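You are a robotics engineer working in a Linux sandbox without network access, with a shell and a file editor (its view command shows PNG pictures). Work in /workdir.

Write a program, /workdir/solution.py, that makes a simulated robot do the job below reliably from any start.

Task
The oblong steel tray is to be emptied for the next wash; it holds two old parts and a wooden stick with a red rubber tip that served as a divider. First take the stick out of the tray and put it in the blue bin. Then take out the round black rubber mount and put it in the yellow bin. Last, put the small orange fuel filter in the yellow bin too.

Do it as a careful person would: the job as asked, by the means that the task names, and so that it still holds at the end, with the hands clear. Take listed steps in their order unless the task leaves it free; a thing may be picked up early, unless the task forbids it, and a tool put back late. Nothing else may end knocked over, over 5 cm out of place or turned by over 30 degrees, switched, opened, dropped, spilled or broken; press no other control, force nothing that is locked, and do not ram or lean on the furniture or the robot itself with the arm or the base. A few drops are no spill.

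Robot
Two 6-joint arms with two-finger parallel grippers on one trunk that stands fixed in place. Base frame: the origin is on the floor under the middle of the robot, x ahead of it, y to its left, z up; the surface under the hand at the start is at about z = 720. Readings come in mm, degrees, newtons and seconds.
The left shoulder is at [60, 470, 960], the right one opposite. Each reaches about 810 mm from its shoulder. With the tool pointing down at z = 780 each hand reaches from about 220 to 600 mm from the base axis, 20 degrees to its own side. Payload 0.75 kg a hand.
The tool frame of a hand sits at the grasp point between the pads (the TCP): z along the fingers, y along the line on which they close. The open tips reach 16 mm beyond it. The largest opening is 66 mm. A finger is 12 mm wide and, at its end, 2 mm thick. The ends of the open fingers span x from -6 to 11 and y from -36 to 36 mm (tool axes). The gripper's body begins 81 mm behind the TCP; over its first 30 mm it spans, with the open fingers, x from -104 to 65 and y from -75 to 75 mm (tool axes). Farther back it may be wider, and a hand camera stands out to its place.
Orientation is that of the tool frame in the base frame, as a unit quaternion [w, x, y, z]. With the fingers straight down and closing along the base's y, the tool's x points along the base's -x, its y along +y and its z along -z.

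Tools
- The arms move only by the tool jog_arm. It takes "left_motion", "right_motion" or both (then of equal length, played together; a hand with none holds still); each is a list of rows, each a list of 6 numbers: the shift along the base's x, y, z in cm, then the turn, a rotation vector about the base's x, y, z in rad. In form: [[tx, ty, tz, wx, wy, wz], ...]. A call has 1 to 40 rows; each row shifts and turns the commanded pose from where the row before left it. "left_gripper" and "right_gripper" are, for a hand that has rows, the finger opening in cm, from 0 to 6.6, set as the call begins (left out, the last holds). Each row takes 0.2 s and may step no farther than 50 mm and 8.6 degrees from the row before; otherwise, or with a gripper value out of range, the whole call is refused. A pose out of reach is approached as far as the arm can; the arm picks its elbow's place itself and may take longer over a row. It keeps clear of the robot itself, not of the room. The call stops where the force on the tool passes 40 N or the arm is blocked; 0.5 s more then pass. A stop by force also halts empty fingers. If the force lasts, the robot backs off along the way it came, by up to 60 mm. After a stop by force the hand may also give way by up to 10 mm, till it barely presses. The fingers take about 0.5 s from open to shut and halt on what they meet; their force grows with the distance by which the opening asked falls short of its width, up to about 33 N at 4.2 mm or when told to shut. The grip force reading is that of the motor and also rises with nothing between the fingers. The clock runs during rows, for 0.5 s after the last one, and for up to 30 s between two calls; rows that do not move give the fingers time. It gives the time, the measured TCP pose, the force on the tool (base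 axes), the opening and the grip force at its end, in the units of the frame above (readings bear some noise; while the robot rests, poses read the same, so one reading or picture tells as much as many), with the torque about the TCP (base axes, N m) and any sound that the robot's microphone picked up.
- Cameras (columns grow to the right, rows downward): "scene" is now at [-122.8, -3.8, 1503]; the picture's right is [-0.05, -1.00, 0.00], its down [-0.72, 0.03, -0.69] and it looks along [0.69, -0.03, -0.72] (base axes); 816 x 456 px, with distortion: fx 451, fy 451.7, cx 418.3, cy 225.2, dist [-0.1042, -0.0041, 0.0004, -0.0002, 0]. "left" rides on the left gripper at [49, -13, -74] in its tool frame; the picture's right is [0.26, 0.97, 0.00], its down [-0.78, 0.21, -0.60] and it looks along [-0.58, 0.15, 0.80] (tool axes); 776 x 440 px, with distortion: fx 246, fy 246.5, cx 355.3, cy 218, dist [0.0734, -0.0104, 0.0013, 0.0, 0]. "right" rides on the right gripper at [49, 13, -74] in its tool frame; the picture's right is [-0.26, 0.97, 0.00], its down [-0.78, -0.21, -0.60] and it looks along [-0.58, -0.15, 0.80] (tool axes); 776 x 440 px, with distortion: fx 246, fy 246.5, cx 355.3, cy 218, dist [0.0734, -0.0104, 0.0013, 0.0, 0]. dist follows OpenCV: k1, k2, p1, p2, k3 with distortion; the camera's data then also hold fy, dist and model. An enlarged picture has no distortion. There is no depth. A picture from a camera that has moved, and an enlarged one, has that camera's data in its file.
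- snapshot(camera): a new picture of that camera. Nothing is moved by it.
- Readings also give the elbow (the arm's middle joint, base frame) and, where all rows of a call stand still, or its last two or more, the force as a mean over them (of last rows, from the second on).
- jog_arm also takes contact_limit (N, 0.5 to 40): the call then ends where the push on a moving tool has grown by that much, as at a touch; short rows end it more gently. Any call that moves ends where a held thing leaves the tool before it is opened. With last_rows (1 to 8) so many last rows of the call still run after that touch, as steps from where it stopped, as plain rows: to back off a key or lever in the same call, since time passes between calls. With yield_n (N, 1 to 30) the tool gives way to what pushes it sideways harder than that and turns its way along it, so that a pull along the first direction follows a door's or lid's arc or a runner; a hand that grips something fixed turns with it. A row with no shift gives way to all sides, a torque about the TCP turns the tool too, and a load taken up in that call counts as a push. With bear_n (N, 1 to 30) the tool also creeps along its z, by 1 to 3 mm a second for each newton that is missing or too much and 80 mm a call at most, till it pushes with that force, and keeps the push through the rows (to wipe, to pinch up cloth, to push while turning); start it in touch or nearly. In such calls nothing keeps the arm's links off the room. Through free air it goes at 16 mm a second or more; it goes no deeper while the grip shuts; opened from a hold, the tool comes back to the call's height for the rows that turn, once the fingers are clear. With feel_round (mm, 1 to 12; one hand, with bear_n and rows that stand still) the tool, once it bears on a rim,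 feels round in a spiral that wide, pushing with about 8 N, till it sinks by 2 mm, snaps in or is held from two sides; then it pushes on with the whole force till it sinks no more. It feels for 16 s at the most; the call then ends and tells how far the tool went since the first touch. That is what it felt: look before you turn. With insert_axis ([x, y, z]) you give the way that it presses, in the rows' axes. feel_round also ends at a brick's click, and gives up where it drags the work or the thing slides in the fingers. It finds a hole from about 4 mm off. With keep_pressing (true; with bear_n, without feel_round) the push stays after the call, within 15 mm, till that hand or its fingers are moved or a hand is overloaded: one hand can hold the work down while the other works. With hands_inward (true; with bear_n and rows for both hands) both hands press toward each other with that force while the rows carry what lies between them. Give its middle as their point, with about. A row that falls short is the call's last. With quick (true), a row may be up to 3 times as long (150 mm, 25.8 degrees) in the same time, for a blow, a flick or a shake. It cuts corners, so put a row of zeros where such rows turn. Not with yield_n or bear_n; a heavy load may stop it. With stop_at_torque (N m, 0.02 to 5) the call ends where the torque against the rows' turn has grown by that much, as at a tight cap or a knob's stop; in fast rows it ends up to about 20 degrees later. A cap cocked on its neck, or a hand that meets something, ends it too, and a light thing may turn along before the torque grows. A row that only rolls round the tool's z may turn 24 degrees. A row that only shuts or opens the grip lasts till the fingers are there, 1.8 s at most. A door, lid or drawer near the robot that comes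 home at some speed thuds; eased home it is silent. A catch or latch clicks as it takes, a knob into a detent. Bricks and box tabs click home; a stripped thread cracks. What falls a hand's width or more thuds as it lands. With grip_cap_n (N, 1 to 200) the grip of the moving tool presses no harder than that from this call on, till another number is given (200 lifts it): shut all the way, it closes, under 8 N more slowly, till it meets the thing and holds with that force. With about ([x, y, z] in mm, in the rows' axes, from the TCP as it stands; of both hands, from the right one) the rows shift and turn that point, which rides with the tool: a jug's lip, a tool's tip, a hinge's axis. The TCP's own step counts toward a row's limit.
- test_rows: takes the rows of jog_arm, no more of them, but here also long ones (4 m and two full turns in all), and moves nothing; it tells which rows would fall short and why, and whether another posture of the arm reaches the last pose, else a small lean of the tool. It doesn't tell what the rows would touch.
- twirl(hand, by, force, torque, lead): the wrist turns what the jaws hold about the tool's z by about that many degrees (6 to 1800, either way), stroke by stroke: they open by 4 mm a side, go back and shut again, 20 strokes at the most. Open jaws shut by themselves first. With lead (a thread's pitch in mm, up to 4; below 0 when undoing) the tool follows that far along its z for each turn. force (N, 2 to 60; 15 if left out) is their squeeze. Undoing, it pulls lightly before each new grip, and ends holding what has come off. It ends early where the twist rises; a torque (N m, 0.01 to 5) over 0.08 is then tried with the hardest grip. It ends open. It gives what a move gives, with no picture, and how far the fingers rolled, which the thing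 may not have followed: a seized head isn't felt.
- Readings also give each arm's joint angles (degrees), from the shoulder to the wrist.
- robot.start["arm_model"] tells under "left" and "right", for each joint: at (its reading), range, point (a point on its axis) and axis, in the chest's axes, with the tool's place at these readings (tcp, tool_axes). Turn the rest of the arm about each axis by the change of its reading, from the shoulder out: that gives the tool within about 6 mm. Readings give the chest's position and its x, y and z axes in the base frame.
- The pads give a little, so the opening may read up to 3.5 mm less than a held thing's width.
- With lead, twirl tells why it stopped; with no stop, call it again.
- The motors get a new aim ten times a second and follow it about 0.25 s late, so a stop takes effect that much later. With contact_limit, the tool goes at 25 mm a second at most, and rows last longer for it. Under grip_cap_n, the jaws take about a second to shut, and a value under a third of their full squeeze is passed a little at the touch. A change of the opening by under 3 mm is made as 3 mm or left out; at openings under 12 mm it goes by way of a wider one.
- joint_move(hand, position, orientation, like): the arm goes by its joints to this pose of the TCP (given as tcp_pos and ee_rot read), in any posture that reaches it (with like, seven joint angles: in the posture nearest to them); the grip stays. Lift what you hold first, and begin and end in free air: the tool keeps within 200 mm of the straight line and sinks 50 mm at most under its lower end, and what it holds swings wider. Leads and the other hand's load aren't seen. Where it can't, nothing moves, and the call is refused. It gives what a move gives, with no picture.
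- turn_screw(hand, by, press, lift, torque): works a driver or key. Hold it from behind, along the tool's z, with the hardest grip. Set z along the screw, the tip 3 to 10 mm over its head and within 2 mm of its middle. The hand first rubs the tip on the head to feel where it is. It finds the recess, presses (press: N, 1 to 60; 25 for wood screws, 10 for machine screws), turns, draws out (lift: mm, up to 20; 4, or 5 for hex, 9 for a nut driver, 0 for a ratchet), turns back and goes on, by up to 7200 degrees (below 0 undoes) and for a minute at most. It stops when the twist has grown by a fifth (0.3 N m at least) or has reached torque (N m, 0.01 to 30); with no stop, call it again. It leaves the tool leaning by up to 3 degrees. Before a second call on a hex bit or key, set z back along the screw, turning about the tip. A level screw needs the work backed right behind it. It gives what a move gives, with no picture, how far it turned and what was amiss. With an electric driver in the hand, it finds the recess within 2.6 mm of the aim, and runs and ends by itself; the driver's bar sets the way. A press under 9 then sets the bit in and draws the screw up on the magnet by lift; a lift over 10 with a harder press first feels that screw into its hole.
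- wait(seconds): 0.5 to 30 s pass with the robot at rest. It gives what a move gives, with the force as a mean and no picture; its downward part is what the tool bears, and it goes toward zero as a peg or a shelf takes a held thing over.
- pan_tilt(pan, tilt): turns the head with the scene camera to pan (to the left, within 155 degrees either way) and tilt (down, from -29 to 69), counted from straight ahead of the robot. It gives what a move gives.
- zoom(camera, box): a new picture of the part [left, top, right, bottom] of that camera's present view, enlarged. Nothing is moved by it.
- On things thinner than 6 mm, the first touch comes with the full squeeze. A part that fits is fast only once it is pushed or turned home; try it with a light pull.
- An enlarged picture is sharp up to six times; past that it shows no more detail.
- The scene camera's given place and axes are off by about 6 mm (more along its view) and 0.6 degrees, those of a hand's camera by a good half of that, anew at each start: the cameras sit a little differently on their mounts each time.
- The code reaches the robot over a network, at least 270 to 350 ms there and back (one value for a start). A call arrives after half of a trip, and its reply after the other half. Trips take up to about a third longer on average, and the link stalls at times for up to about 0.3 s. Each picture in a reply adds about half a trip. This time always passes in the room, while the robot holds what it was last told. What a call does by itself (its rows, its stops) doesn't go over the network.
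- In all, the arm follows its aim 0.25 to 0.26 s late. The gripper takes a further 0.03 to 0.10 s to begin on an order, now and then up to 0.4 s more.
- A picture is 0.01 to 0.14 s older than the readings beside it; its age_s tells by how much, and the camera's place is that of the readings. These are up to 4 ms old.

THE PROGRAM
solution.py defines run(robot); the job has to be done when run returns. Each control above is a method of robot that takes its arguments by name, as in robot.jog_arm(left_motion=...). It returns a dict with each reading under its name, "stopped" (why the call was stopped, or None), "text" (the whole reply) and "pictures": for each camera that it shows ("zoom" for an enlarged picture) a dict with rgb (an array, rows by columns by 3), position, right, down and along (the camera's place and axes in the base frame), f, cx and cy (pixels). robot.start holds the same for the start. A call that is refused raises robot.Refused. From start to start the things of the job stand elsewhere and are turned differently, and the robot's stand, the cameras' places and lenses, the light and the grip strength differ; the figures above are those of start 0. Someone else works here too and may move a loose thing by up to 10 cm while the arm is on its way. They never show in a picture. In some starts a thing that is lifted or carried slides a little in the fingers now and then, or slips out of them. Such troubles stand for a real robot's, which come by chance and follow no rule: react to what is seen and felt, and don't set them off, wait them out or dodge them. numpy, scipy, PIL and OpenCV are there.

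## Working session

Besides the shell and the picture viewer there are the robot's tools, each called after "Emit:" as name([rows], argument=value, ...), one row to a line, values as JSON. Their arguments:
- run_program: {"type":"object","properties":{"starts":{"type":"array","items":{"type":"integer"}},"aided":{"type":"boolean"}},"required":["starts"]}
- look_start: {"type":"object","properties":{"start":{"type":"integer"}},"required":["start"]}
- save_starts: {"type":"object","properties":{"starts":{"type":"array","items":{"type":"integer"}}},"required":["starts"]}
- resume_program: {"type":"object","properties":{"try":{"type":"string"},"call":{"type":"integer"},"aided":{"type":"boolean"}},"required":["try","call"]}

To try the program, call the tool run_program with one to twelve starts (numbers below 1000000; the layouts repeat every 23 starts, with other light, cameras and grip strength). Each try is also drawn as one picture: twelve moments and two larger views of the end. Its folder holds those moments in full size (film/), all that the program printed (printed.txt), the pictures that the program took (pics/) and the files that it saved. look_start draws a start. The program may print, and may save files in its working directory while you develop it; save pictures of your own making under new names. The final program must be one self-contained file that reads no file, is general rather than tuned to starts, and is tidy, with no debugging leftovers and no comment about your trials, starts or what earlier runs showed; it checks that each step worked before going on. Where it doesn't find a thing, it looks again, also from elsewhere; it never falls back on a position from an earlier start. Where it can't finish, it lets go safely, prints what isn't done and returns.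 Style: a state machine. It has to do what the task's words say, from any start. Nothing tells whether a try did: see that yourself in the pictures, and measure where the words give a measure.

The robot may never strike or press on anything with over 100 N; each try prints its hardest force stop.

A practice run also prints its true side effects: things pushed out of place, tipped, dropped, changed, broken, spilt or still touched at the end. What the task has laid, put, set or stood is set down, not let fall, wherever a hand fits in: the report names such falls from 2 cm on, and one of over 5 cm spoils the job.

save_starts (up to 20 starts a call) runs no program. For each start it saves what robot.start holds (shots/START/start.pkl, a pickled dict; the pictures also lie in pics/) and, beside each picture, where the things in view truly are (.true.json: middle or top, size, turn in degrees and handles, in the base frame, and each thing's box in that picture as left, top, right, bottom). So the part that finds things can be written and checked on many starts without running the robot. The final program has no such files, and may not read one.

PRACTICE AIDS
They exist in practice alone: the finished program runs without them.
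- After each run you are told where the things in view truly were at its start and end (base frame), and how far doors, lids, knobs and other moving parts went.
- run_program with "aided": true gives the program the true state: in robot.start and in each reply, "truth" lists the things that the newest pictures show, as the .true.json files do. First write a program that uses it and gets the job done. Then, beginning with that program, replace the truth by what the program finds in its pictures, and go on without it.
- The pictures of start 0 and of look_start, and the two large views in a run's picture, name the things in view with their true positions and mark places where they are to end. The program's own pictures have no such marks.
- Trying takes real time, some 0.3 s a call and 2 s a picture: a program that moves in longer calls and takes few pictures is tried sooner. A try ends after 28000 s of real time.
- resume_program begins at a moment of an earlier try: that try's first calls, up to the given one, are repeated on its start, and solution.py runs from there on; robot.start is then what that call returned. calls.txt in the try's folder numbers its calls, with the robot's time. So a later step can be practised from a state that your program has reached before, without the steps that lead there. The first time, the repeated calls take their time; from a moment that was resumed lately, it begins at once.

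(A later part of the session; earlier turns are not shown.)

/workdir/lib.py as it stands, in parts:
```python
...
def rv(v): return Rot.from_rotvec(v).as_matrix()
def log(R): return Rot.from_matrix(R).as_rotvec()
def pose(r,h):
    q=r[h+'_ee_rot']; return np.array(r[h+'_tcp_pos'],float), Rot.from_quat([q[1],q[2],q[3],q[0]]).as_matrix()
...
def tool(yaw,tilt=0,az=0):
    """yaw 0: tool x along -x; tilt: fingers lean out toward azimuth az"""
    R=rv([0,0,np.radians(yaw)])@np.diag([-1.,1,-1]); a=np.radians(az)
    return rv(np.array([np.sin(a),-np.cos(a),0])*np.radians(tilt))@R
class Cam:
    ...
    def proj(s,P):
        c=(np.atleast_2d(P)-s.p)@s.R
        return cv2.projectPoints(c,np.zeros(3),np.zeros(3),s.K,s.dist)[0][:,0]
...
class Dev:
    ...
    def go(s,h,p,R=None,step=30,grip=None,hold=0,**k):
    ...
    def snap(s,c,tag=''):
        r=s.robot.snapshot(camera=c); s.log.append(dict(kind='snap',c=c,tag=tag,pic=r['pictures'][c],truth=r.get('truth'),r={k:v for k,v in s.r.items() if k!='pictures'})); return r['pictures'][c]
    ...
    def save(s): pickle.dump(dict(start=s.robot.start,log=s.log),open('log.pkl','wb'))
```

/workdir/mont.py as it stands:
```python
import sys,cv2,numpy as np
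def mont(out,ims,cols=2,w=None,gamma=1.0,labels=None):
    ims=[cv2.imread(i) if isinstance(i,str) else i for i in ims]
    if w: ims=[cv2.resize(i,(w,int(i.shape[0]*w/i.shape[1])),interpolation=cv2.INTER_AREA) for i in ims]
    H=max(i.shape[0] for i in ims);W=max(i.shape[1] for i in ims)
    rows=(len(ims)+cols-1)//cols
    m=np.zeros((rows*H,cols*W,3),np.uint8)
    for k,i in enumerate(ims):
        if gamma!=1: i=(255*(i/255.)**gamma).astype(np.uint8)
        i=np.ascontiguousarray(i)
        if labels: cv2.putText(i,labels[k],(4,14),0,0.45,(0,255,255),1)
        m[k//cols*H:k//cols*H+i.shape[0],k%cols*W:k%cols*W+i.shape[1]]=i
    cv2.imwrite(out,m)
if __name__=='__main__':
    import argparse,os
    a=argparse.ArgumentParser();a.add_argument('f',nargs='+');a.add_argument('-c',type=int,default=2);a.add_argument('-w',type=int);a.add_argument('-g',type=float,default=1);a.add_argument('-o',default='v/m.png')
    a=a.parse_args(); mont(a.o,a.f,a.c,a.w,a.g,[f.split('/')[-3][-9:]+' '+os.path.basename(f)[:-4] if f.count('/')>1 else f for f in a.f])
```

Emit:
run_program(starts=[0,1,2,3,7,8], aided=true)

```text
start 0: the program ran to its end; ended at 58 s after 40 calls; force stops 0; side effects: none; picture: runs/004_start0/film.png
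truly, at the start (base frame, mm): lapping stick middle [467.0, 84.0, 733.0], turned -90.0 degrees; parts bin middle [318.0, -219.0, 782.0], turned -1.0 degrees; rubber engine mount middle [471.0, 21.0, 744.0], turned -90.0 degrees; parts bin middle [471.0, 406.0, 782.0], turned -18.0 degrees; orange fuel filter middle [387.0, 29.0, 733.0], turned -90.0 degrees; steel wash tray middle [420.0, 60.0, 741.0], turned -90.0 degrees; T-handle scraper middle [782.0, 99.0, 914.0], turned 177.0 degrees; cylinder head middle [800.0, 233.0, 960.0], turned -90.0 degrees
truly, at the end (base frame, mm): lapping stick middle [467.0, 84.0, 733.0], turned -90.0 degrees; parts bin middle [318.0, -219.0, 782.0], turned -1.0 degrees; rubber engine mount middle [471.0, 21.0, 744.0], turned -90.0 degrees; parts bin middle [471.0, 406.0, 782.0], turned -18.0 degrees; orange fuel filter middle [387.0, 29.0, 733.0], turned -90.0 degrees; steel wash tray middle [420.0, 60.0, 741.0], turned -90.0 degrees; T-handle scraper middle [782.0, 99.0, 914.0], turned 177.0 degrees; split pin middle [677.0, 155.0, 721.0], turned -152.0 degrees; cream-handled pick middle [785.0, 73.0, 913.0], turned -6.0 degrees
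truly, parts that move: scooter wheel turns from 0 (shut) to 360 (open) degrees: 0 at the start, 0 to 0 on the way, 0 at the end

start 1: the program ran to its end; ended at 59 s after 40 calls; force stops 0; side effects: none; picture: runs/004_start1/film.png
truly, at the start (base frame, mm): lapping stick middle [517.0, 134.0, 733.0], turned -90.0 degrees; parts bin middle [371.0, -102.0, 782.0], turned -77.0 degrees; rubber engine mount middle [521.0, 71.0, 744.0], turned -90.0 degrees; parts bin middle [548.0, 360.0, 782.0], turned -175.0 degrees; orange fuel filter middle [437.0, 79.0, 733.0], turned -90.0 degrees; steel wash tray middle [470.0, 110.0, 741.0], turned -90.0 degrees
truly, at the end (base frame, mm): lapping stick middle [517.0, 134.0, 733.0], turned -90.0 degrees; parts bin middle [371.0, -102.0, 782.0], turned -77.0 degrees; rubber engine mount middle [521.0, 71.0, 744.0], turned -90.0 degrees; parts bin middle [548.0, 360.0, 782.0], turned -175.0 degrees; orange fuel filter middle [437.0, 79.0, 733.0], turned -90.0 degrees; steel wash tray middle [470.0, 110.0, 741.0], turned -90.0 degrees; T-handle scraper middle [832.0, 149.0, 914.0], turned 177.0 degrees; split pin middle [727.0, 205.0, 721.0], turned -152.0 degrees; cream-handled pick middle [835.0, 123.0, 913.0], turned -6.0 degrees

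start 2: the program ran to its end; ended at 60 s after 40 calls; force stops 0; side effects: none; picture: runs/004_start2/film.png
truly, at the start (base frame, mm): lapping stick middle [517.0, 84.0, 733.0], turned -90.0 degrees; parts bin middle [431.0, -178.0, 782.0], turned 88.0 degrees; rubber engine mount middle [521.0, 21.0, 744.0], turned -90.0 degrees; parts bin middle [512.0, 348.0, 782.0], turned 95.0 degrees; orange fuel filter middle [437.0, 29.0, 733.0], turned -90.0 degrees; steel wash tray middle [470.0, 60.0, 741.0], turned -90.0 degrees; T-handle scraper middle [832.0, 99.0, 914.0], turned 177.0 degrees
truly, at the end (base frame, mm): lapping stick middle [517.0, 84.0, 733.0], turned -90.0 degrees; parts bin middle [431.0, -178.0, 782.0], turned 88.0 degrees; rubber engine mount middle [521.0, 21.0, 744.0], turned -90.0 degrees; parts bin middle [512.0, 348.0, 782.0], turned 95.0 degrees; orange fuel filter middle [437.0, 29.0, 733.0], turned -90.0 degrees; steel wash tray middle [470.0, 60.0, 741.0], turned -90.0 degrees; T-handle scraper middle [832.0, 99.0, 914.0], turned 177.0 degrees; split pin middle [727.0, 155.0, 721.0], turned -152.0 degrees; cream-handled pick middle [835.0, 73.0, 913.0], turned -6.0 degrees

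start 3: the program ran to its end; ended at 55 s after 40 calls; force stops 0; side effects: none; picture: runs/004_start3/film.png
truly, at the start (base frame, mm): lapping stick middle [467.0, 84.0, 733.0], turned -90.0 degrees; parts bin middle [399.0, -193.0, 782.0], turned -118.0 degrees; rubber engine mount middle [471.0, 21.0, 744.0], turned -90.0 degrees; parts bin middle [457.0, 411.0, 782.0], turned 122.0 degrees; orange fuel filter middle [387.0, 29.0, 733.0], turned -90.0 degrees; steel wash tray middle [420.0, 60.0, 741.0], turned -90.0 degrees
truly, at the end (base frame, mm): lapping stick middle [467.0, 84.0, 733.0], turned -90.0 degrees; parts bin middle [399.0, -193.0, 782.0], turned -118.0 degrees; rubber engine mount middle [499.0, 34.0, 744.0], turned -94.0 degrees; parts bin middle [457.0, 411.0, 782.0], turned 122.0 degrees; orange fuel filter middle [387.0, 29.0, 733.0], turned -90.0 degrees; steel wash tray middle [420.0, 60.0, 741.0], turned -90.0 degrees; T-handle scraper middle [782.0, 99.0, 914.0], turned 177.0 degrees; split pin middle [677.0, 155.0, 721.0], turned -152.0 degrees; cream-handled pick middle [785.0, 73.0, 913.0], turned -6.0 degrees

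start 7: the program ran to its end; ended at 58 s after 40 calls; force stops 0; side effects: none; picture: runs/004_start7/film.png
truly, at the start (base frame, mm): lapping stick middle [517.0, 84.0, 733.0], turned -90.0 degrees; parts bin middle [509.0, -255.0, 782.0], turned 132.0 degrees; rubber engine mount middle [521.0, 21.0, 744.0], turned -90.0 degrees; parts bin middle [358.0, 277.0, 782.0], turned 109.0 degrees; orange fuel filter middle [437.0, 29.0, 733.0], turned -90.0 degrees; steel wash tray middle [470.0, 60.0, 741.0], turned -90.0 degrees
truly, at the end (base frame, mm): lapping stick middle [517.0, 84.0, 733.0], turned -90.0 degrees; parts bin middle [509.0, -255.0, 782.0], turned 132.0 degrees; rubber engine mount middle [521.0, 21.0, 744.0], turned -90.0 degrees; parts bin middle [358.0, 277.0, 782.0], turned 109.0 degrees; orange fuel filter middle [437.0, 29.0, 733.0], turned -90.0 degrees; steel wash tray middle [470.0, 60.0, 741.0], turned -90.0 degrees; T-handle scraper middle [832.0, 99.0, 914.0], turned 177.0 degrees; split pin middle [727.0, 155.0, 721.0], turned -152.0 degrees; cream-handled pick middle [835.0, 73.0, 913.0], turned -6.0 degrees

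start 8: the program ran to its end; ended at 57 s after 40 calls; force stops 0; side effects: none; picture: runs/004_start8/film.png
truly, at the start (base frame, mm): lapping stick middle [467.0, 34.0, 733.0], turned -90.0 degrees; parts bin middle [396.0, -235.0, 782.0], turned -105.0 degrees; rubber engine mount middle [471.0, -29.0, 744.0], turned -90.0 degrees; parts bin middle [433.0, 290.0, 782.0], turned 70.0 degrees; orange fuel filter middle [387.0, -21.0, 733.0], turned -90.0 degrees; steel wash tray middle [420.0, 10.0, 741.0], turned -90.0 degrees
truly, at the end (base frame, mm): lapping stick middle [467.0, 34.0, 733.0], turned -90.0 degrees; parts bin middle [396.0, -235.0, 782.0], turned -105.0 degrees; rubber engine mount middle [471.0, -29.0, 744.0], turned -90.0 degrees; parts bin middle [433.0, 290.0, 782.0], turned 70.0 degrees; orange fuel filter middle [387.0, -21.0, 733.0], turned -90.0 degrees; steel wash tray middle [420.0, 10.0, 741.0], turned -90.0 degrees; T-handle scraper middle [782.0, 49.0, 914.0], turned 177.0 degrees; split pin middle [677.0, 105.0, 721.0], turned -152.0 degrees; cream-handled pick middle [785.0, 23.0, 913.0], turned -6.0 degrees; hammer middle [329.0, 726.0, 738.0], turned 113.0 degrees
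```

```bash
cd /workdir; cat > vlog.py <<'E'
import sys,pickle
from mont import mont
L=pickle.load(open(sys.argv[1]+'/log.pkl','rb'))['log']
E=[e for e in L if e['kind']!='go']
sel=[int(a) for a in sys.argv[2:]] or range(len(E))
mont('v/m.png',[E[i]['pic']['rgb'][...,::-1] for i in sel],3,w=640,labels=[f"{i} {E[i]['tag']}" for i in sel])
for i in sel: print(i,E[i]['tag'],[t['centre'] for t in E[i]['truth'] if 'mount' in t['name']])
E
python3 vlog.py runs/004_start3 1 2 3 4 5 6 7 8 9 10 11 12 13 14 15 16 17 18; cp v/m.png v/m2.png;  python3 vlog.py runs/004_start1 1 3 4 5 6 7 8 9 10 11 12 13 14 15 16 17 18 >/dev/null
```

```text
1 tray [[471.0, 21.0, 744.0]]
2 things [[471.0, 21.0, 744.0]]
3 blue [[471.0, 21.0, 744.0]]
4 yellow [[471.0, 21.0, 744.0]]
5 yellow [[471.0, 21.0, 744.0]]
6 yellow [[471.0, 21.0, 744.0]]
7 stick [[471.0, 21.0, 744.0]]
8 stick [[471.0, 21.0, 744.0]]
9 stick [[499.0, 34.0, 744.0]]
10 stick [[499.0, 34.0, 744.0]]
11 mount [[499.0, 34.0, 744.0]]
12 mount [[499.0, 34.0, 744.0]]
13 mount [[499.0, 34.0, 744.0]]
14 blue [[499.0, 34.0, 744.0]]
15 blue [[499.0, 34.0, 744.0]]
16 tray [[499.0, 34.0, 744.0]]
17 tray [[499.0, 34.0, 744.0]]
18 tray [[499.0, 34.0, 744.0]]
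```

View /workdir/v/m2.png

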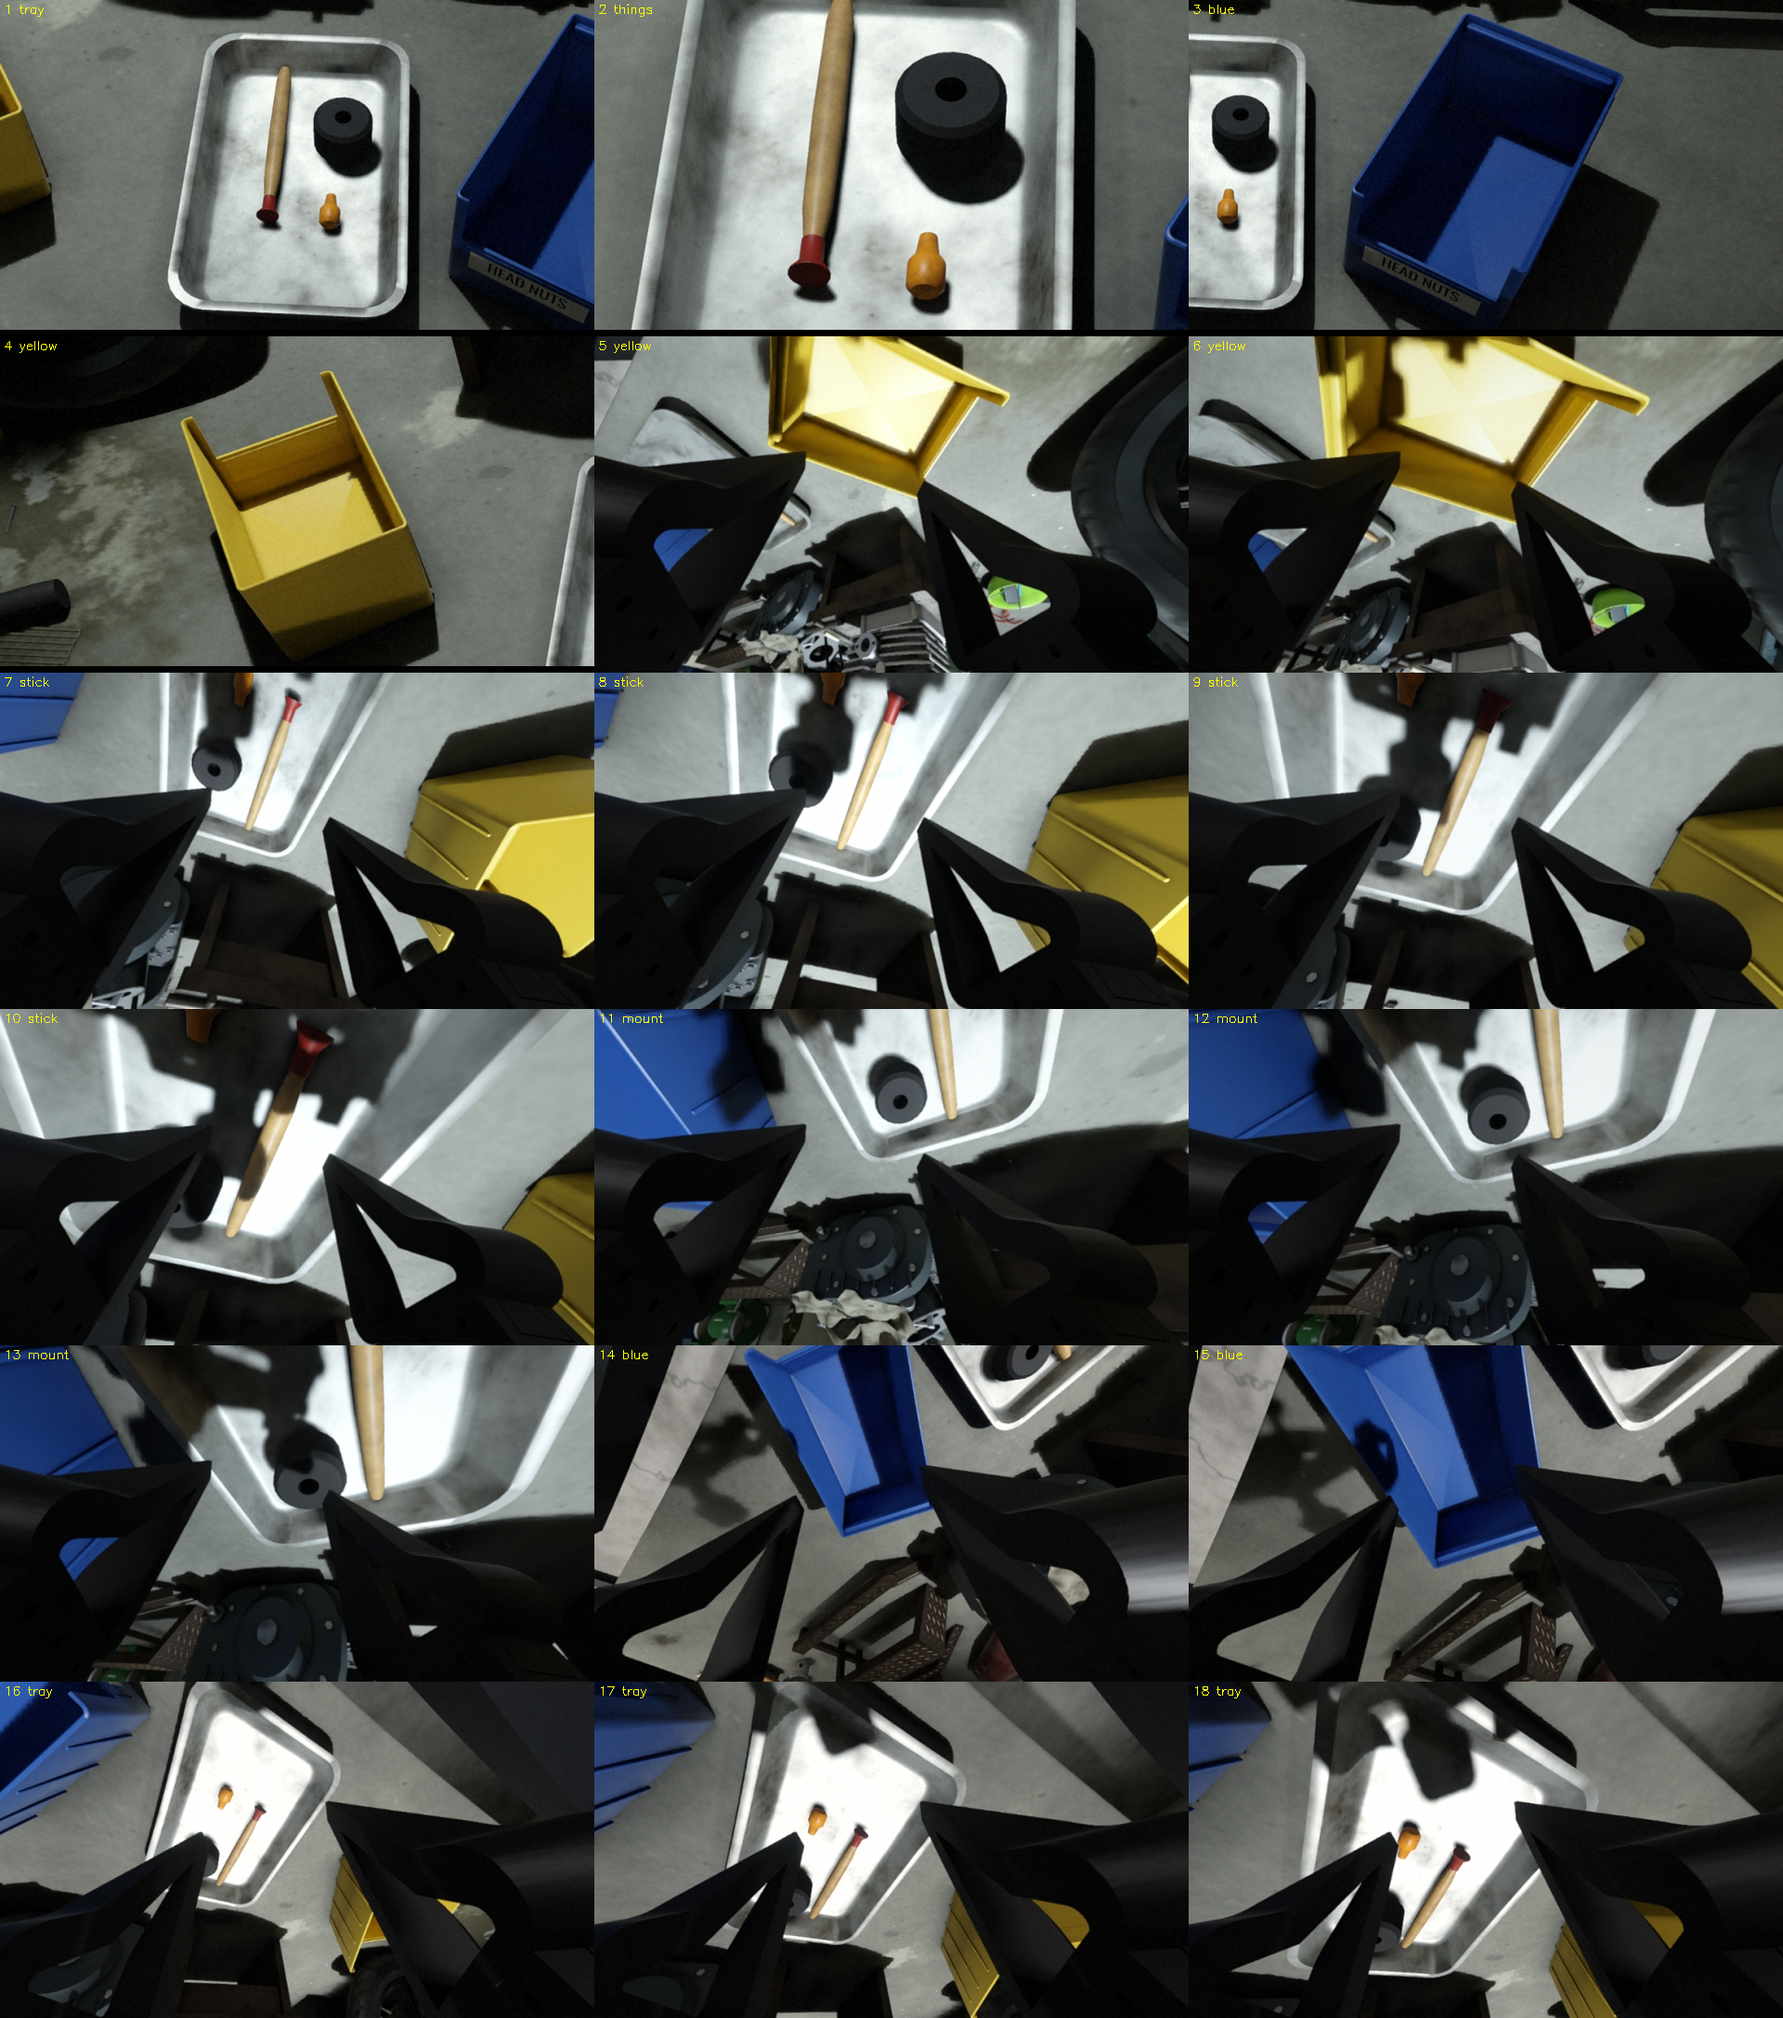

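```bash
cd /workdir; cat > rect.py <<'E'
from lib import *
from mont import mont
def load(s,run='004'):
    D=pickle.load(open(f'runs/{run}_start{s}/log.pkl','rb')); return D,[e for e in D['log'] if e['kind']!='go']
def rect(c,o,U,V,ur,vr,k=3,g=.6,st=20):
    us=np.arange(*ur,1/k);vs=np.arange(*vr,1/k)[::-1]
    A,B=np.meshgrid(us,vs);P=o+A.reshape(-1,1)*U+B.reshape(-1,1)*V
    uv=c.proj(P).reshape(*A.shape,2).astype(np.float32)
    im=cv2.remap(c.rgb[...,::-1],uv[...,0],uv[...,1],cv2.INTER_CUBIC); im=(255*(im/255.)**g).astype(np.uint8)
    for u in range(ur[0]//st*st+st,ur[1],st):
        x=int((u-ur[0])*k); im[::4,x]=(0,255,0); cv2.putText(im,str(u),(x-12,im.shape[0]-4),0,.35,(255,255,255))
    for v in range(vr[0]//st*st+st,vr[1],st):
        y=im.shape[0]-1-int((v-vr[0])*k); im[y,::4]=(0,255,0); cv2.putText(im,str(v),(0,y+4),0,.35,(255,255,255))
    return im
if __name__=='__main__':
    out=[]
    for s,i,side in((0,3,-1),(1,4,1),(0,4,-1),(7,3,-1)):
        D,E=load(s); bins=sorted([t for t in D['start']['truth'] if 'bin' in t['name']],key=lambda t:t['centre'][1]); b=bins[i-3]
        R=rv([0,0,np.radians(b['yaw'])]); o=np.array(b['centre'][:2]+[720.]); c=Cam(E[i]['pic'])
        side=np.sign((c.p-o)@R[:,0])
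        out.append(rect(c,o+R[:,0]*75*side,R[:,1],np.array([0,0,1.]),(-150,150),(-25,150)))
    mont('v/m.png',out,2)
E
python3 rect.py
```

```text
(no output)
```

View /workdir/v/m.png

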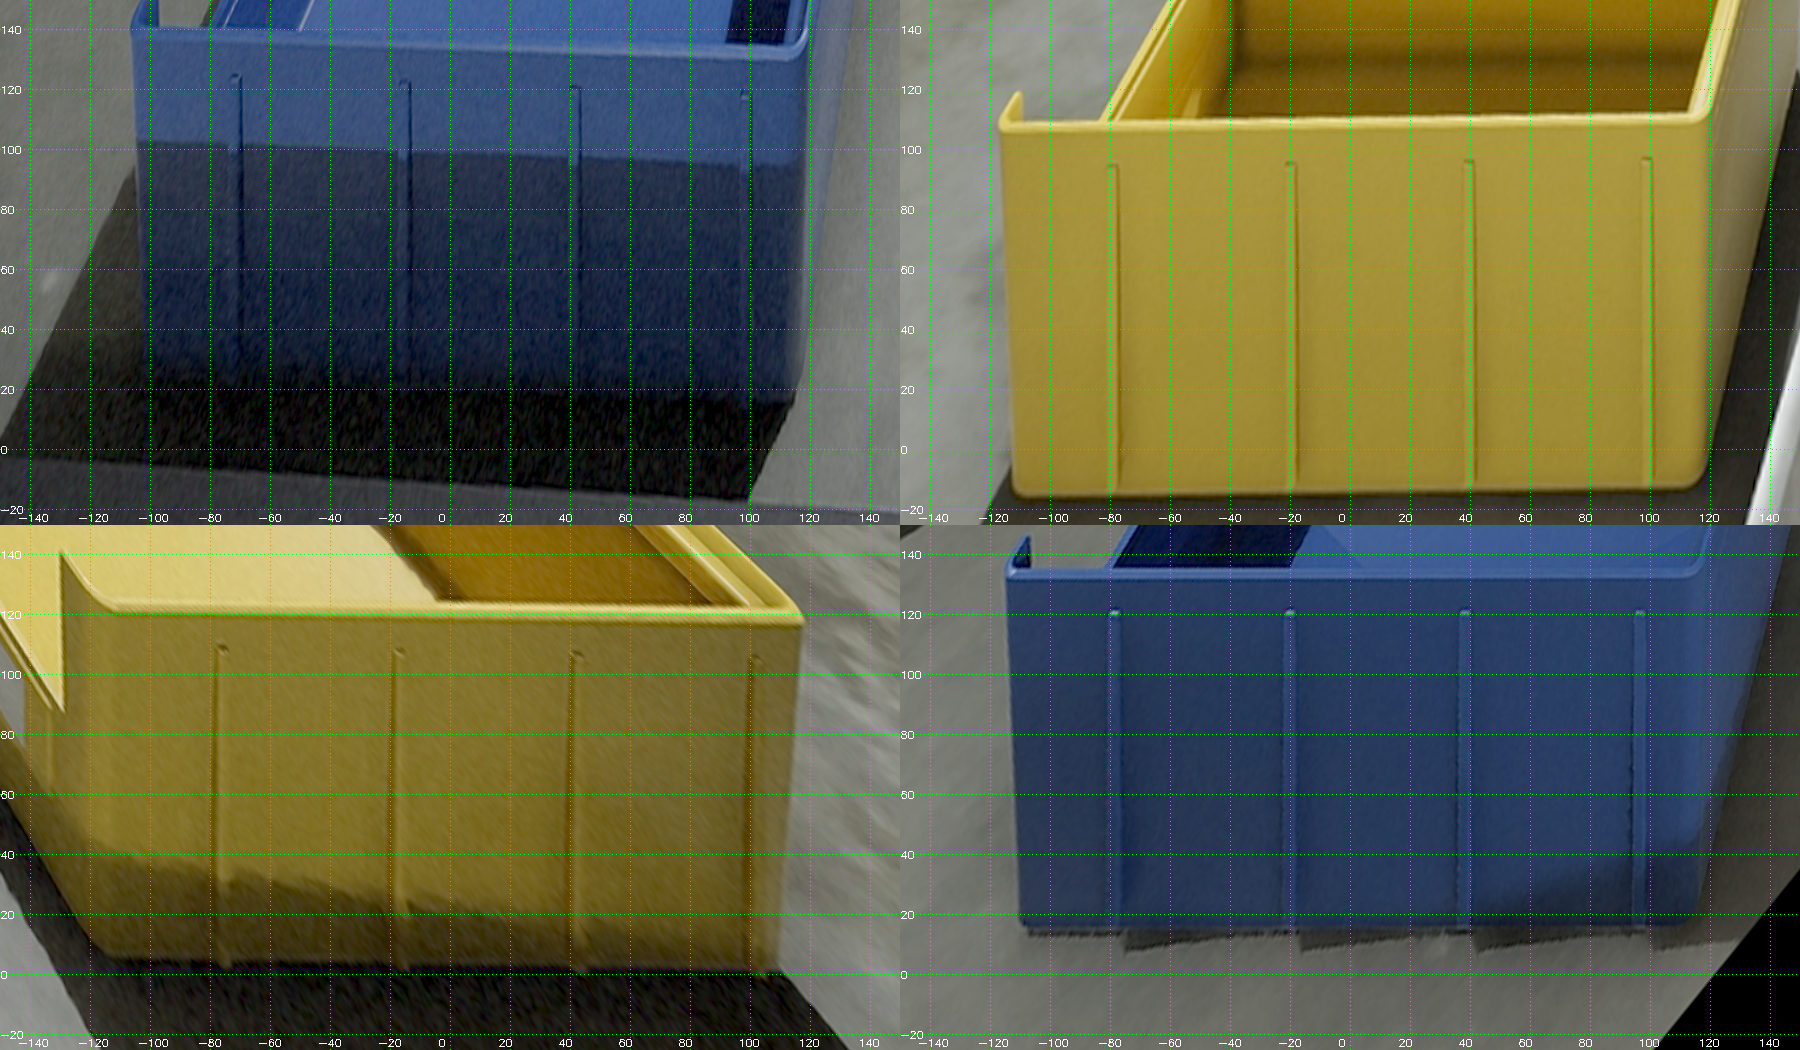

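```bash
cd /workdir; python3 -c "
from rect import *
D,E=load(2); t=np.array([t for t in D['start']['truth'] if 'tray' in t['name']][0]['centre'])
X=np.array([1.,0,0]);Y=np.array([0,1.,0])
a=rect(Cam(E[1]['pic']),np.r_[t[:2],761],X,Y,(-180,180),(-120,120),k=2.6,g=1)
b=rect(Cam(E[2]['pic']),np.r_[t[:2],733],X,Y,(-70,160),(-90,60),k=4,g=.7,st=10)
mont('v/m.png',[a,b],2)
"
```

```text
(no output)
```

View /workdir/v/m.png

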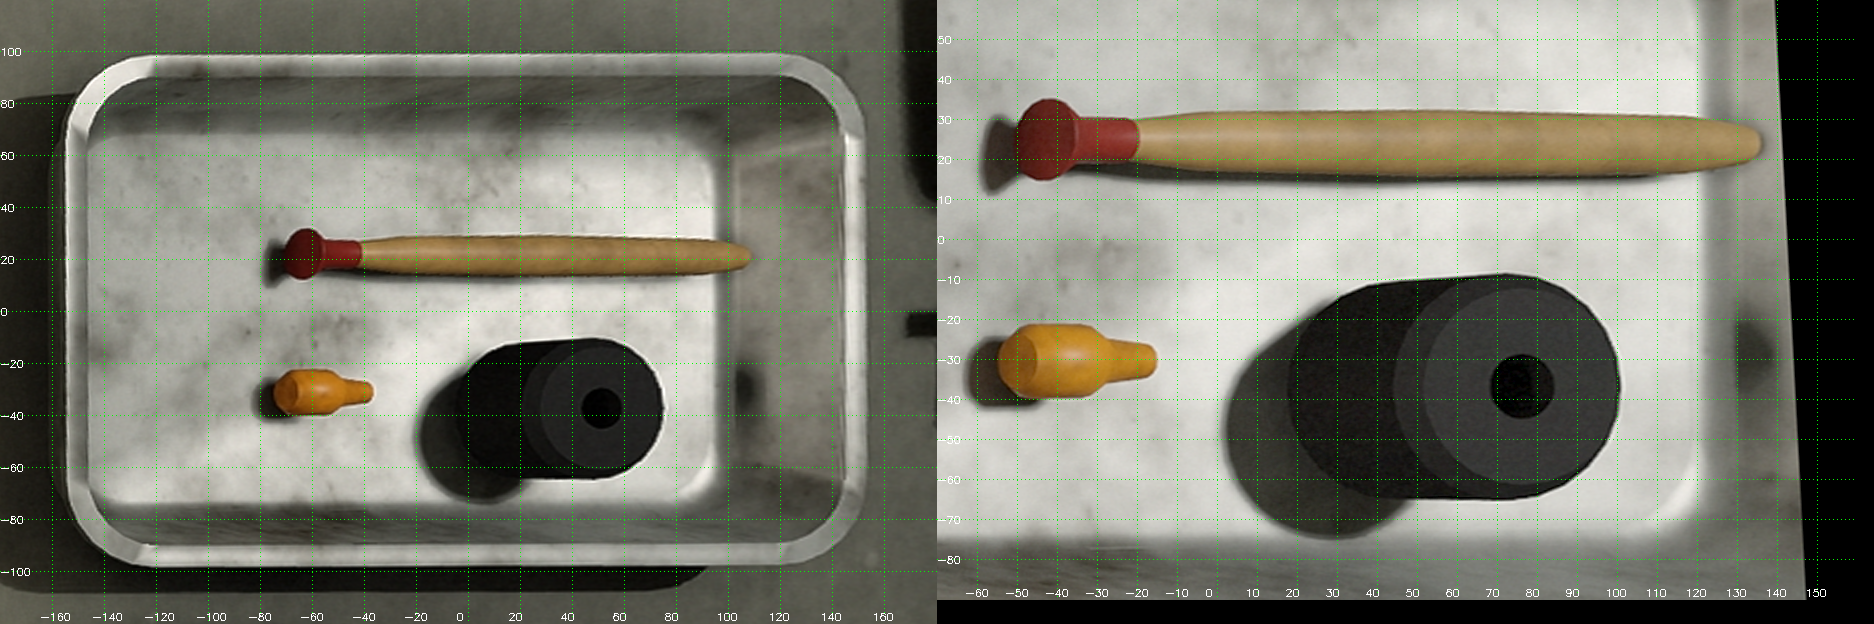

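```bash
cd /workdir; cat > solution.py <<'E'
import sys; sys.path.insert(0,'/workdir')
from lib import *
def run(robot):
    d=Dev(robot)
    def find(n):
        return np.array([t for t in d.r['truth'] if n in t['name']][0]['centre'])
    def show(tag):
        r=d.r; p,R=pose(r,'left'); tr=[(t['centre'],t['yaw'],t['tilt']) for t in r['truth'] if 'stick' in t['name']]
        extra=[l for l in r['text'].split('\n') if not l.startswith(('left_','right_','time_s','chest','head','left joints'))]
        print(tag,r['time_s'],'cmd',np.round(d.cmd['left'][0]),'p',p,'F',r['left_contact_force'],'o',r['left_opening'],r['left_gripper_force'],tr,r['stopped'],extra)
    def reach(h,p,yaw):
        s=np.array([60,470 if h=='left' else -470]); v=np.array(p[:2])-s; D=np.linalg.norm(v)
        for t in range(0,60,2):
            if np.hypot(D-200*np.sin(np.radians(t)),p[2]+200*np.cos(np.radians(t))-960)<580:break
        return tool(yaw,t,np.degrees(np.arctan2(v[1],v[0])))
    s=find('stick')+[-40,3,0]
    d.go('right',[230,-480,1080],tool(0)); 
    robot.pan_tilt(pan=3,tilt=55); d.snap('scene')
    R=reach('left',s,0)
    d.go('left',[s[0],s[1],950],R,grip=50); show('above')
    d.go('left',[s[0],s[1],790],R,hold=1); show('near'); d.snap('left')
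    s=find('stick')+[-40,3,0]
    d.go('left',[s[0],s[1],775],R,hold=1); show('near')
    if int(robot.start['left_tcp_pos'][0])%2:
        d.r=robot.jog_arm(left_motion=[[0]*6]*10,bear_n=2); show('bear')
    else:
        d.r=robot.jog_arm(left_motion=[[0,0,-.4,0,0,0]]*15,contact_limit=5); show('contact')
    d.snap('left')
    d.r=robot.jog_arm(left_motion=[[0]*6]*3); show('still')
    d.cmd['left']=pose(d.r,'left'); p=d.cmd['left'][0]
    d.go('left',p,grip=0,hold=3); show('closed'); d.snap('left')
    for dz in(20,60,160):
        d.go('left',p+[0,0,dz],step=20); show('lift')
    d.snap('left')
    for dv in([-80,0,160],[-80,100,160],[0,100,160],[0,0,160],[0,0,60],[0,0,10]):
        d.go('left',p+dv,step=20); show('carry')
    d.snap('left')
    d.go('left',p+[0,0,10],grip=40,hold=2); show('open')
    d.go('left',p+[0,0,200]); show('up')
    d.save()
E
```

```text
(no output)
```

Emit:
run_program(starts=[0,1,2,3,4,5,6,7,8,9,10,11], aided=true)

```text
start 0: the program ran to its end; ended at 38 s after 25 calls; force stops 0; side effects: none; picture: runs/005_start0/film.png
truly, at the start (base frame, mm): lapping stick middle [467.0, 84.0, 733.0], turned -90.0 degrees; parts bin middle [318.0, -219.0, 782.0], turned -1.0 degrees; rubber engine mount middle [471.0, 21.0, 744.0], turned -90.0 degrees; parts bin middle [471.0, 406.0, 782.0], turned -18.0 degrees; orange fuel filter middle [387.0, 29.0, 733.0], turned -90.0 degrees; steel wash tray middle [420.0, 60.0, 741.0], turned -90.0 degrees; T-handle scraper middle [782.0, 99.0, 914.0], turned 177.0 degrees; cylinder head middle [800.0, 233.0, 960.0], turned -90.0 degrees
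truly, at the end (base frame, mm): lapping stick middle [467.0, 84.0, 733.0], turned -90.0 degrees; parts bin middle [318.0, -219.0, 782.0], turned -1.0 degrees; rubber engine mount middle [471.0, 21.0, 744.0], turned -90.0 degrees; parts bin middle [471.0, 406.0, 782.0], turned -18.0 degrees; orange fuel filter middle [387.0, 29.0, 733.0], turned -90.0 degrees; steel wash tray middle [420.0, 60.0, 741.0], turned -90.0 degrees; T-handle scraper middle [782.0, 99.0, 914.0], turned 177.0 degrees; cream-handled pick middle [785.0, 73.0, 913.0], turned -6.0 degrees; split pin middle [677.0, 155.0, 721.0], turned -152.0 degrees; cylinder head middle [800.0, 233.0, 960.0], turned -90.0 degrees; narrow oily rag middle [767.0, -104.0, 901.0], its own corners [[691.0, -115.0, 887.0], [762.0, -181.0, 896.0], [837.0, -97.0, 921.0], [763.0, -31.0, 916.0]], 76% lying open; low wooden stool middle [832.0, 193.0, 815.0], turned -90.0 degrees; small rag middle [748.0, -203.0, 898.0], its own corners [[687.0, -173.0, 891.0], [709.0, -247.0, 877.0], [809.0, -234.0, 909.0], [790.0, -155.0, 901.0]], 79% lying open
0 cmd [427.  87. 950.] p [425.3  90.1 951.4] F [-15.9, 16.7, -5.0] o 50.0 0.0 [([467.0, 84.0, 733.0], -90.0, 91)] None []
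near 10.2 cmd [427.  87. 790.] p [426.   89.9 795.5] F [0.2, 1.2, 5.9] o 50.0 0.0 [([467.0, 84.0, 733.0], -90.0, 91)] None []
near 12.1 cmd [427.  87. 775.] p [425.5  90.  779.8] F [1.9, -1.9, 5.3] o 50.0 0.0 [([467.0, 84.0, 733.0], -90.0, 91)] None []
contact 13.9 cmd [427.  87. 775.] p [423.8  91.8 765.3] F [7.4, -7.3, -3.4] o 50.0 0.1 [([467.0, 84.0, 733.0], -90.0, 91)] stopped in row 4 (left hand): the force on the tool changed by as much as was asked; the commanded pose now lies on the row's line, as far along as the tool got ["stopped in row 4 (left hand): the force on the tool changed by as much as was asked; the commanded pose now lies on the row's line, as far along as the tool got"]
still 16.0 cmd [427.  87. 775.] p [422.4  93.1 765.4] F [4.0, -4.2, -3.1] o 50.0 0.0 [([467.0, 84.0, 733.0], -90.0, 91)] None []
closed 18.0 cmd [422.  93. 765.] p [421.5  93.9 765. ] F [11.1, -10.2, -3.5] o 0.0 26.1 [([467.0, 84.0, 733.0], -90.0, 91)] None []
lift 19.7 cmd [422.  93. 785.] p [419.1  96.1 774.6] F [4.6, -4.1, -7.4] o 0.0 25.4 [([467.0, 84.0, 733.0], -90.0, 91)] None []
lift 21.0 cmd [422.  93. 825.] p [419.8  95.4 812.5] F [1.6, 0.5, -8.0] o 0.0 25.1 [([467.0, 84.0, 733.0], -90.0, 91)] None []
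lift 22.9 cmd [422.  93. 925.] p [422.9  90.8 912. ] F [0.9, -2.3, -8.0] o 0.0 25.7 [([467.0, 84.0, 733.0], -90.0, 91)] None []
carry 25.1 cmd [342.  93. 925.] p [347.1  90.  921.9] F [13.3, -15.9, -0.7] o 0.0 25.5 [([467.0, 84.0, 733.0], -90.0, 91)] None []
carry 27.0 cmd [342. 193. 925.] p [344.3 187.7 929.1] F [11.8, -13.2, -0.8] o 0.0 26.2 [([467.0, 84.0, 733.0], -90.0, 91)] None []
carry 28.6 cmd [422. 193. 925.] p [422.9 189.8 938. ] F [-13.8, 9.6, -2.0] o 0.0 25.7 [([467.0, 84.0, 733.0], -90.0, 91)] None []
carry 30.6 cmd [422.  93. 925.] p [424.2  90.9 936.8] F [-15.3, 16.2, -3.6] o 0.0 25.7 [([467.0, 84.0, 733.0], -90.0, 91)] None []
carry 32.4 cmd [422.  93. 825.] p [426.8  88.8 841.9] F [2.8, -1.6, 4.7] o 0.0 25.9 [([467.0, 84.0, 733.0], -90.0, 91)] None []
carry 33.9 cmd [422.  93. 775.] p [425.3  90.9 792.5] F [2.3, -0.7, 5.3] o 0.0 26.1 [([467.0, 84.0, 733.0], -90.0, 91)] None []
open 36.1 cmd [422.  93. 775.] p [424.5  90.7 790.8] F [-2.0, 1.6, 3.8] o 40.0 0.1 [([467.0, 84.0, 733.0], -90.0, 91)] None []
up 38.3 cmd [422.  93. 965.] p [425.9  87.1 952.8] F [0.2, -1.3, -7.7] o 40.0 0.1 [([467.0, 84.0, 733.0], -90.0, 91)] None []

start 1: the program ran to its end; ended at 41 s after 25 calls; force stops 0; side effects: none; picture: runs/005_start1/film.png
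truly, at the start (base frame, mm): lapping stick middle [517.0, 134.0, 733.0], turned -90.0 degrees; parts bin middle [371.0, -102.0, 782.0], turned -77.0 degrees; rubber engine mount middle [521.0, 71.0, 744.0], turned -90.0 degrees; parts bin middle [548.0, 360.0, 782.0], turned -175.0 degrees; orange fuel filter middle [437.0, 79.0, 733.0], turned -90.0 degrees; steel wash tray middle [470.0, 110.0, 741.0], turned -90.0 degrees
truly, at the end (base frame, mm): lapping stick middle [517.0, 134.0, 733.0], turned -90.0 degrees; parts bin middle [371.0, -102.0, 782.0], turned -77.0 degrees; rubber engine mount middle [521.0, 71.0, 744.0], turned -90.0 degrees; parts bin middle [621.0, 387.0, 783.0], turned -174.0 degrees; orange fuel filter middle [437.0, 79.0, 733.0], turned -90.0 degrees; steel wash tray middle [470.0, 110.0, 741.0], turned -90.0 degrees; T-handle scraper middle [832.0, 149.0, 914.0], turned 177.0 degrees; cream-handled pick middle [835.0, 123.0, 913.0], turned -6.0 degrees; narrow oily rag middle [817.0, -54.0, 901.0], its own corners [[741.0, -65.0, 887.0], [812.0, -131.0, 896.0], [887.0, -47.0, 921.0], [813.0, 19.0, 916.0]], 76% lying open; cylinder head middle [850.0, 283.0, 960.0], turned -90.0 degrees; low wooden stool middle [882.0, 243.0, 815.0], turned -90.0 degrees; small rag middle [798.0, -154.0, 898.0], its own corners [[737.0, -123.0, 891.0], [759.0, -197.0, 877.0], [859.0, -184.0, 909.0], [840.0, -105.0, 901.0]], 79% lying open
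above 8.8 cmd [477. 137. 950.] p [471.8 139.3 948.6] F [-17.7, 13.3, -3.9] o 50.0 0.0 [([517.0, 134.0, 733.0], -90.0, 91)] None []
near 11.2 cmd [477. 137. 790.] p [474.  138.7 791.7] F [2.9, -2.7, 5.0] o 50.0 0.0 [([517.0, 134.0, 733.0], -90.0, 91)] None []
near 13.0 cmd [477. 137. 775.] p [473.9 139.  776.4] F [3.6, -3.3, 4.3] o 50.0 0.1 [([517.0, 134.0, 733.0], -90.0, 91)] None []
bear 16.0 cmd [477. 137. 775.] p [473.7 138.8 760.1] F [2.2, -1.9, 4.8] o 50.0 0.1 [([517.0, 134.0, 733.0], -90.0, 91)] None []
still 18.2 cmd [477. 137. 775.] p [473.4 139.  759.6] F [1.2, -0.9, 5.5] o 50.0 0.0 [([517.0, 134.0, 733.0], -90.0, 91)] None []
closed 20.1 cmd [473. 139. 760.] p [473.2 139.2 759.1] F [0.1, 0.0, 4.2] o 0.0 16.2 [([517.0, 134.0, 733.0], -90.0, 91)] None []
lift 21.8 cmd [473. 139. 780.] p [468.  143.2 758.5] F [4.8, -3.2, -7.3] o 0.0 16.3 [([517.0, 134.0, 733.0], -90.0, 91)] None []
lift 23.1 cmd [473. 139. 820.] p [467.6 143.5 794. ] F [-1.6, 0.7, -8.1] o 0.0 16.0 [([517.0, 134.0, 733.0], -90.0, 91)] None []
lift 24.9 cmd [473. 139. 920.] p [471.9 139.5 893.9] F [-1.3, 0.5, -7.8] o 0.0 16.0 [([517.0, 134.0, 733.0], -90.0, 91)] None []
carry 27.3 cmd [393. 139. 920.] p [395.4 139.3 902.8] F [14.6, -14.0, -1.1] o 0.0 16.6 [([517.0, 134.0, 733.0], -90.0, 91)] None []
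carry 29.2 cmd [393. 239. 920.] p [392.7 237.4 908.5] F [14.1, -9.1, -0.3] o 0.0 16.2 [([517.0, 134.0, 733.0], -90.0, 91)] None []
carry 30.9 cmd [473. 239. 920.] p [471.8 238.5 917.8] F [-16.3, 8.5, -2.8] o 0.0 15.9 [([517.0, 134.0, 733.0], -90.0, 91)] None []
carry 32.8 cmd [473. 139. 920.] p [474.2 141.  916. ] F [-17.2, 14.1, -3.4] o 0.0 16.4 [([517.0, 134.0, 733.0], -90.0, 91)] None []
carry 34.6 cmd [473. 139. 820.] p [475.1 139.5 820.8] F [3.5, -2.7, 5.1] o 0.0 16.2 [([517.0, 134.0, 733.0], -90.0, 91)] None []
carry 36.2 cmd [473. 139. 770.] p [474.9 139.5 770.4] F [3.5, -2.6, 4.5] o 0.0 16.2 [([517.0, 134.0, 733.0], -90.0, 91)] None []
open 38.7 cmd [473. 139. 770.] p [474.5 139.8 769. ] F [3.3, -3.2, 3.9] o 40.0 0.0 [([517.0, 134.0, 733.0], -90.0, 91)] None []
up 41.1 cmd [473. 139. 960.] p [473.6 139.5 932.8] F [-0.5, 0.7, -7.7] o 40.0 0.2 [([517.0, 134.0, 733.0], -90.0, 91)] None []

start 2: the program ran to its end; ended at 39 s after 25 calls; force stops 0; side effects: none; picture: runs/005_start2/film.png
truly, at the start (base frame, mm): lapping stick middle [517.0, 84.0, 733.0], turned -90.0 degrees; parts bin middle [431.0, -178.0, 782.0], turned 88.0 degrees; rubber engine mount middle [521.0, 21.0, 744.0], turned -90.0 degrees; parts bin middle [512.0, 348.0, 782.0], turned 95.0 degrees; orange fuel filter middle [437.0, 29.0, 733.0], turned -90.0 degrees; steel wash tray middle [470.0, 60.0, 741.0], turned -90.0 degrees; T-handle scraper middle [832.0, 99.0, 914.0], turned 177.0 degrees
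truly, at the end (base frame, mm): lapping stick middle [517.0, 84.0, 733.0], turned -90.0 degrees; parts bin middle [431.0, -178.0, 782.0], turned 88.0 degrees; rubber engine mount middle [521.0, 21.0, 744.0], turned -90.0 degrees; parts bin middle [512.0, 348.0, 782.0], turned 95.0 degrees; orange fuel filter middle [437.0, 29.0, 733.0], turned -90.0 degrees; steel wash tray middle [470.0, 60.0, 741.0], turned -90.0 degrees; T-handle scraper middle [832.0, 99.0, 914.0], turned 177.0 degrees; cream-handled pick middle [835.0, 73.0, 913.0], turned -6.0 degrees; cylinder head middle [850.0, 233.0, 960.0], turned -90.0 degrees; narrow oily rag middle [817.0, -104.0, 901.0], its own corners [[741.0, -115.0, 887.0], [812.0, -181.0, 896.0], [887.0, -97.0, 921.0], [813.0, -31.0, 916.0]], 76% lying open; low wooden stool middle [882.0, 193.0, 815.0], turned -90.0 degrees; small rag middle [798.0, -204.0, 898.0], its own corners [[737.0, -173.0, 891.0], [759.0, -247.0, 877.0], [859.0, -234.0, 909.0], [840.0, -155.0, 901.0]], 79% lying open
 cmd [477.  87. 950.] p [476.2  88.1 946.9] F [6.1, -6.5, 4.9] o 50.0 0.0 [([517.0, 84.0, 733.0], -90.0, 91)] None []
near 10.1 cmd [477.  87. 790.] p [474.6  88.9 792.7] F [4.3, -3.7, 5.4] o 50.0 0.0 [([517.0, 84.0, 733.0], -90.0, 91)] None []
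near 12.0 cmd [477.  87. 775.] p [474.2  89.3 777. ] F [2.3, -1.9, 5.4] o 50.0 0.1 [([517.0, 84.0, 733.0], -90.0, 91)] None []
contact 13.5 cmd [477.  87. 775.] p [473.4  89.9 770.6] F [10.0, -8.5, -3.2] o 50.0 0.0 [([517.0, 84.0, 733.0], -90.0, 91)] stopped in row 3 (left hand): the force on the tool changed by as much as was asked; the commanded pose now lies on the row's line, as far along as the tool got ["stopped in row 3 (left hand): the force on the tool changed by as much as was asked; the commanded pose now lies on the row's line, as far along as the tool got"]
still 15.6 cmd [477.  87. 775.] p [471.7  92.1 771.2] F [-11.2, 10.6, -1.0] o 50.0 0.1 [([517.0, 84.0, 733.0], -90.0, 91)] None []
closed 17.6 cmd [472.  92. 771.] p [471.9  92.  771.4] F [5.8, -5.1, -1.0] o 0.0 21.6 [([517.0, 84.0, 733.0], -90.0, 91)] None []
lift 19.6 cmd [472.  92. 791.] p [468.9  94.4 778.2] F [-2.1, 1.6, -7.1] o 0.0 21.2 [([517.0, 84.0, 733.0], -90.0, 91)] None []
lift 20.9 cmd [472.  92. 831.] p [470.2  93.7 815.3] F [-1.6, 1.1, -8.9] o 0.0 21.7 [([517.0, 84.0, 733.0], -90.0, 91)] None []
lift 22.8 cmd [472.  92. 931.] p [475.1  89.6 918.8] F [-3.3, 3.3, -6.2] o 0.0 21.2 [([517.0, 84.0, 733.0], -90.0, 91)] None []
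carry 25.3 cmd [392.  92. 931.] p [396.3  88.7 925. ] F [15.8, -17.8, 1.2] o 0.0 21.8 [([517.0, 84.0, 733.0], -90.0, 91)] None []
carry 27.2 cmd [392. 192. 931.] p [395.3 186.6 930.7] F [13.5, -11.7, 0.5] o 0.0 21.5 [([517.0, 84.0, 733.0], -90.0, 91)] None []
carry 28.9 cmd [472. 192. 931.] p [473.7 188.5 941.4] F [-16.4, 9.4, -3.2] o 0.0 21.7 [([517.0, 84.0, 733.0], -90.0, 91)] None []
carry 30.8 cmd [472.  92. 931.] p [476.6  88.6 940.1] F [-21.4, 19.1, -6.6] o 0.0 21.3 [([517.0, 84.0, 733.0], -90.0, 91)] None []
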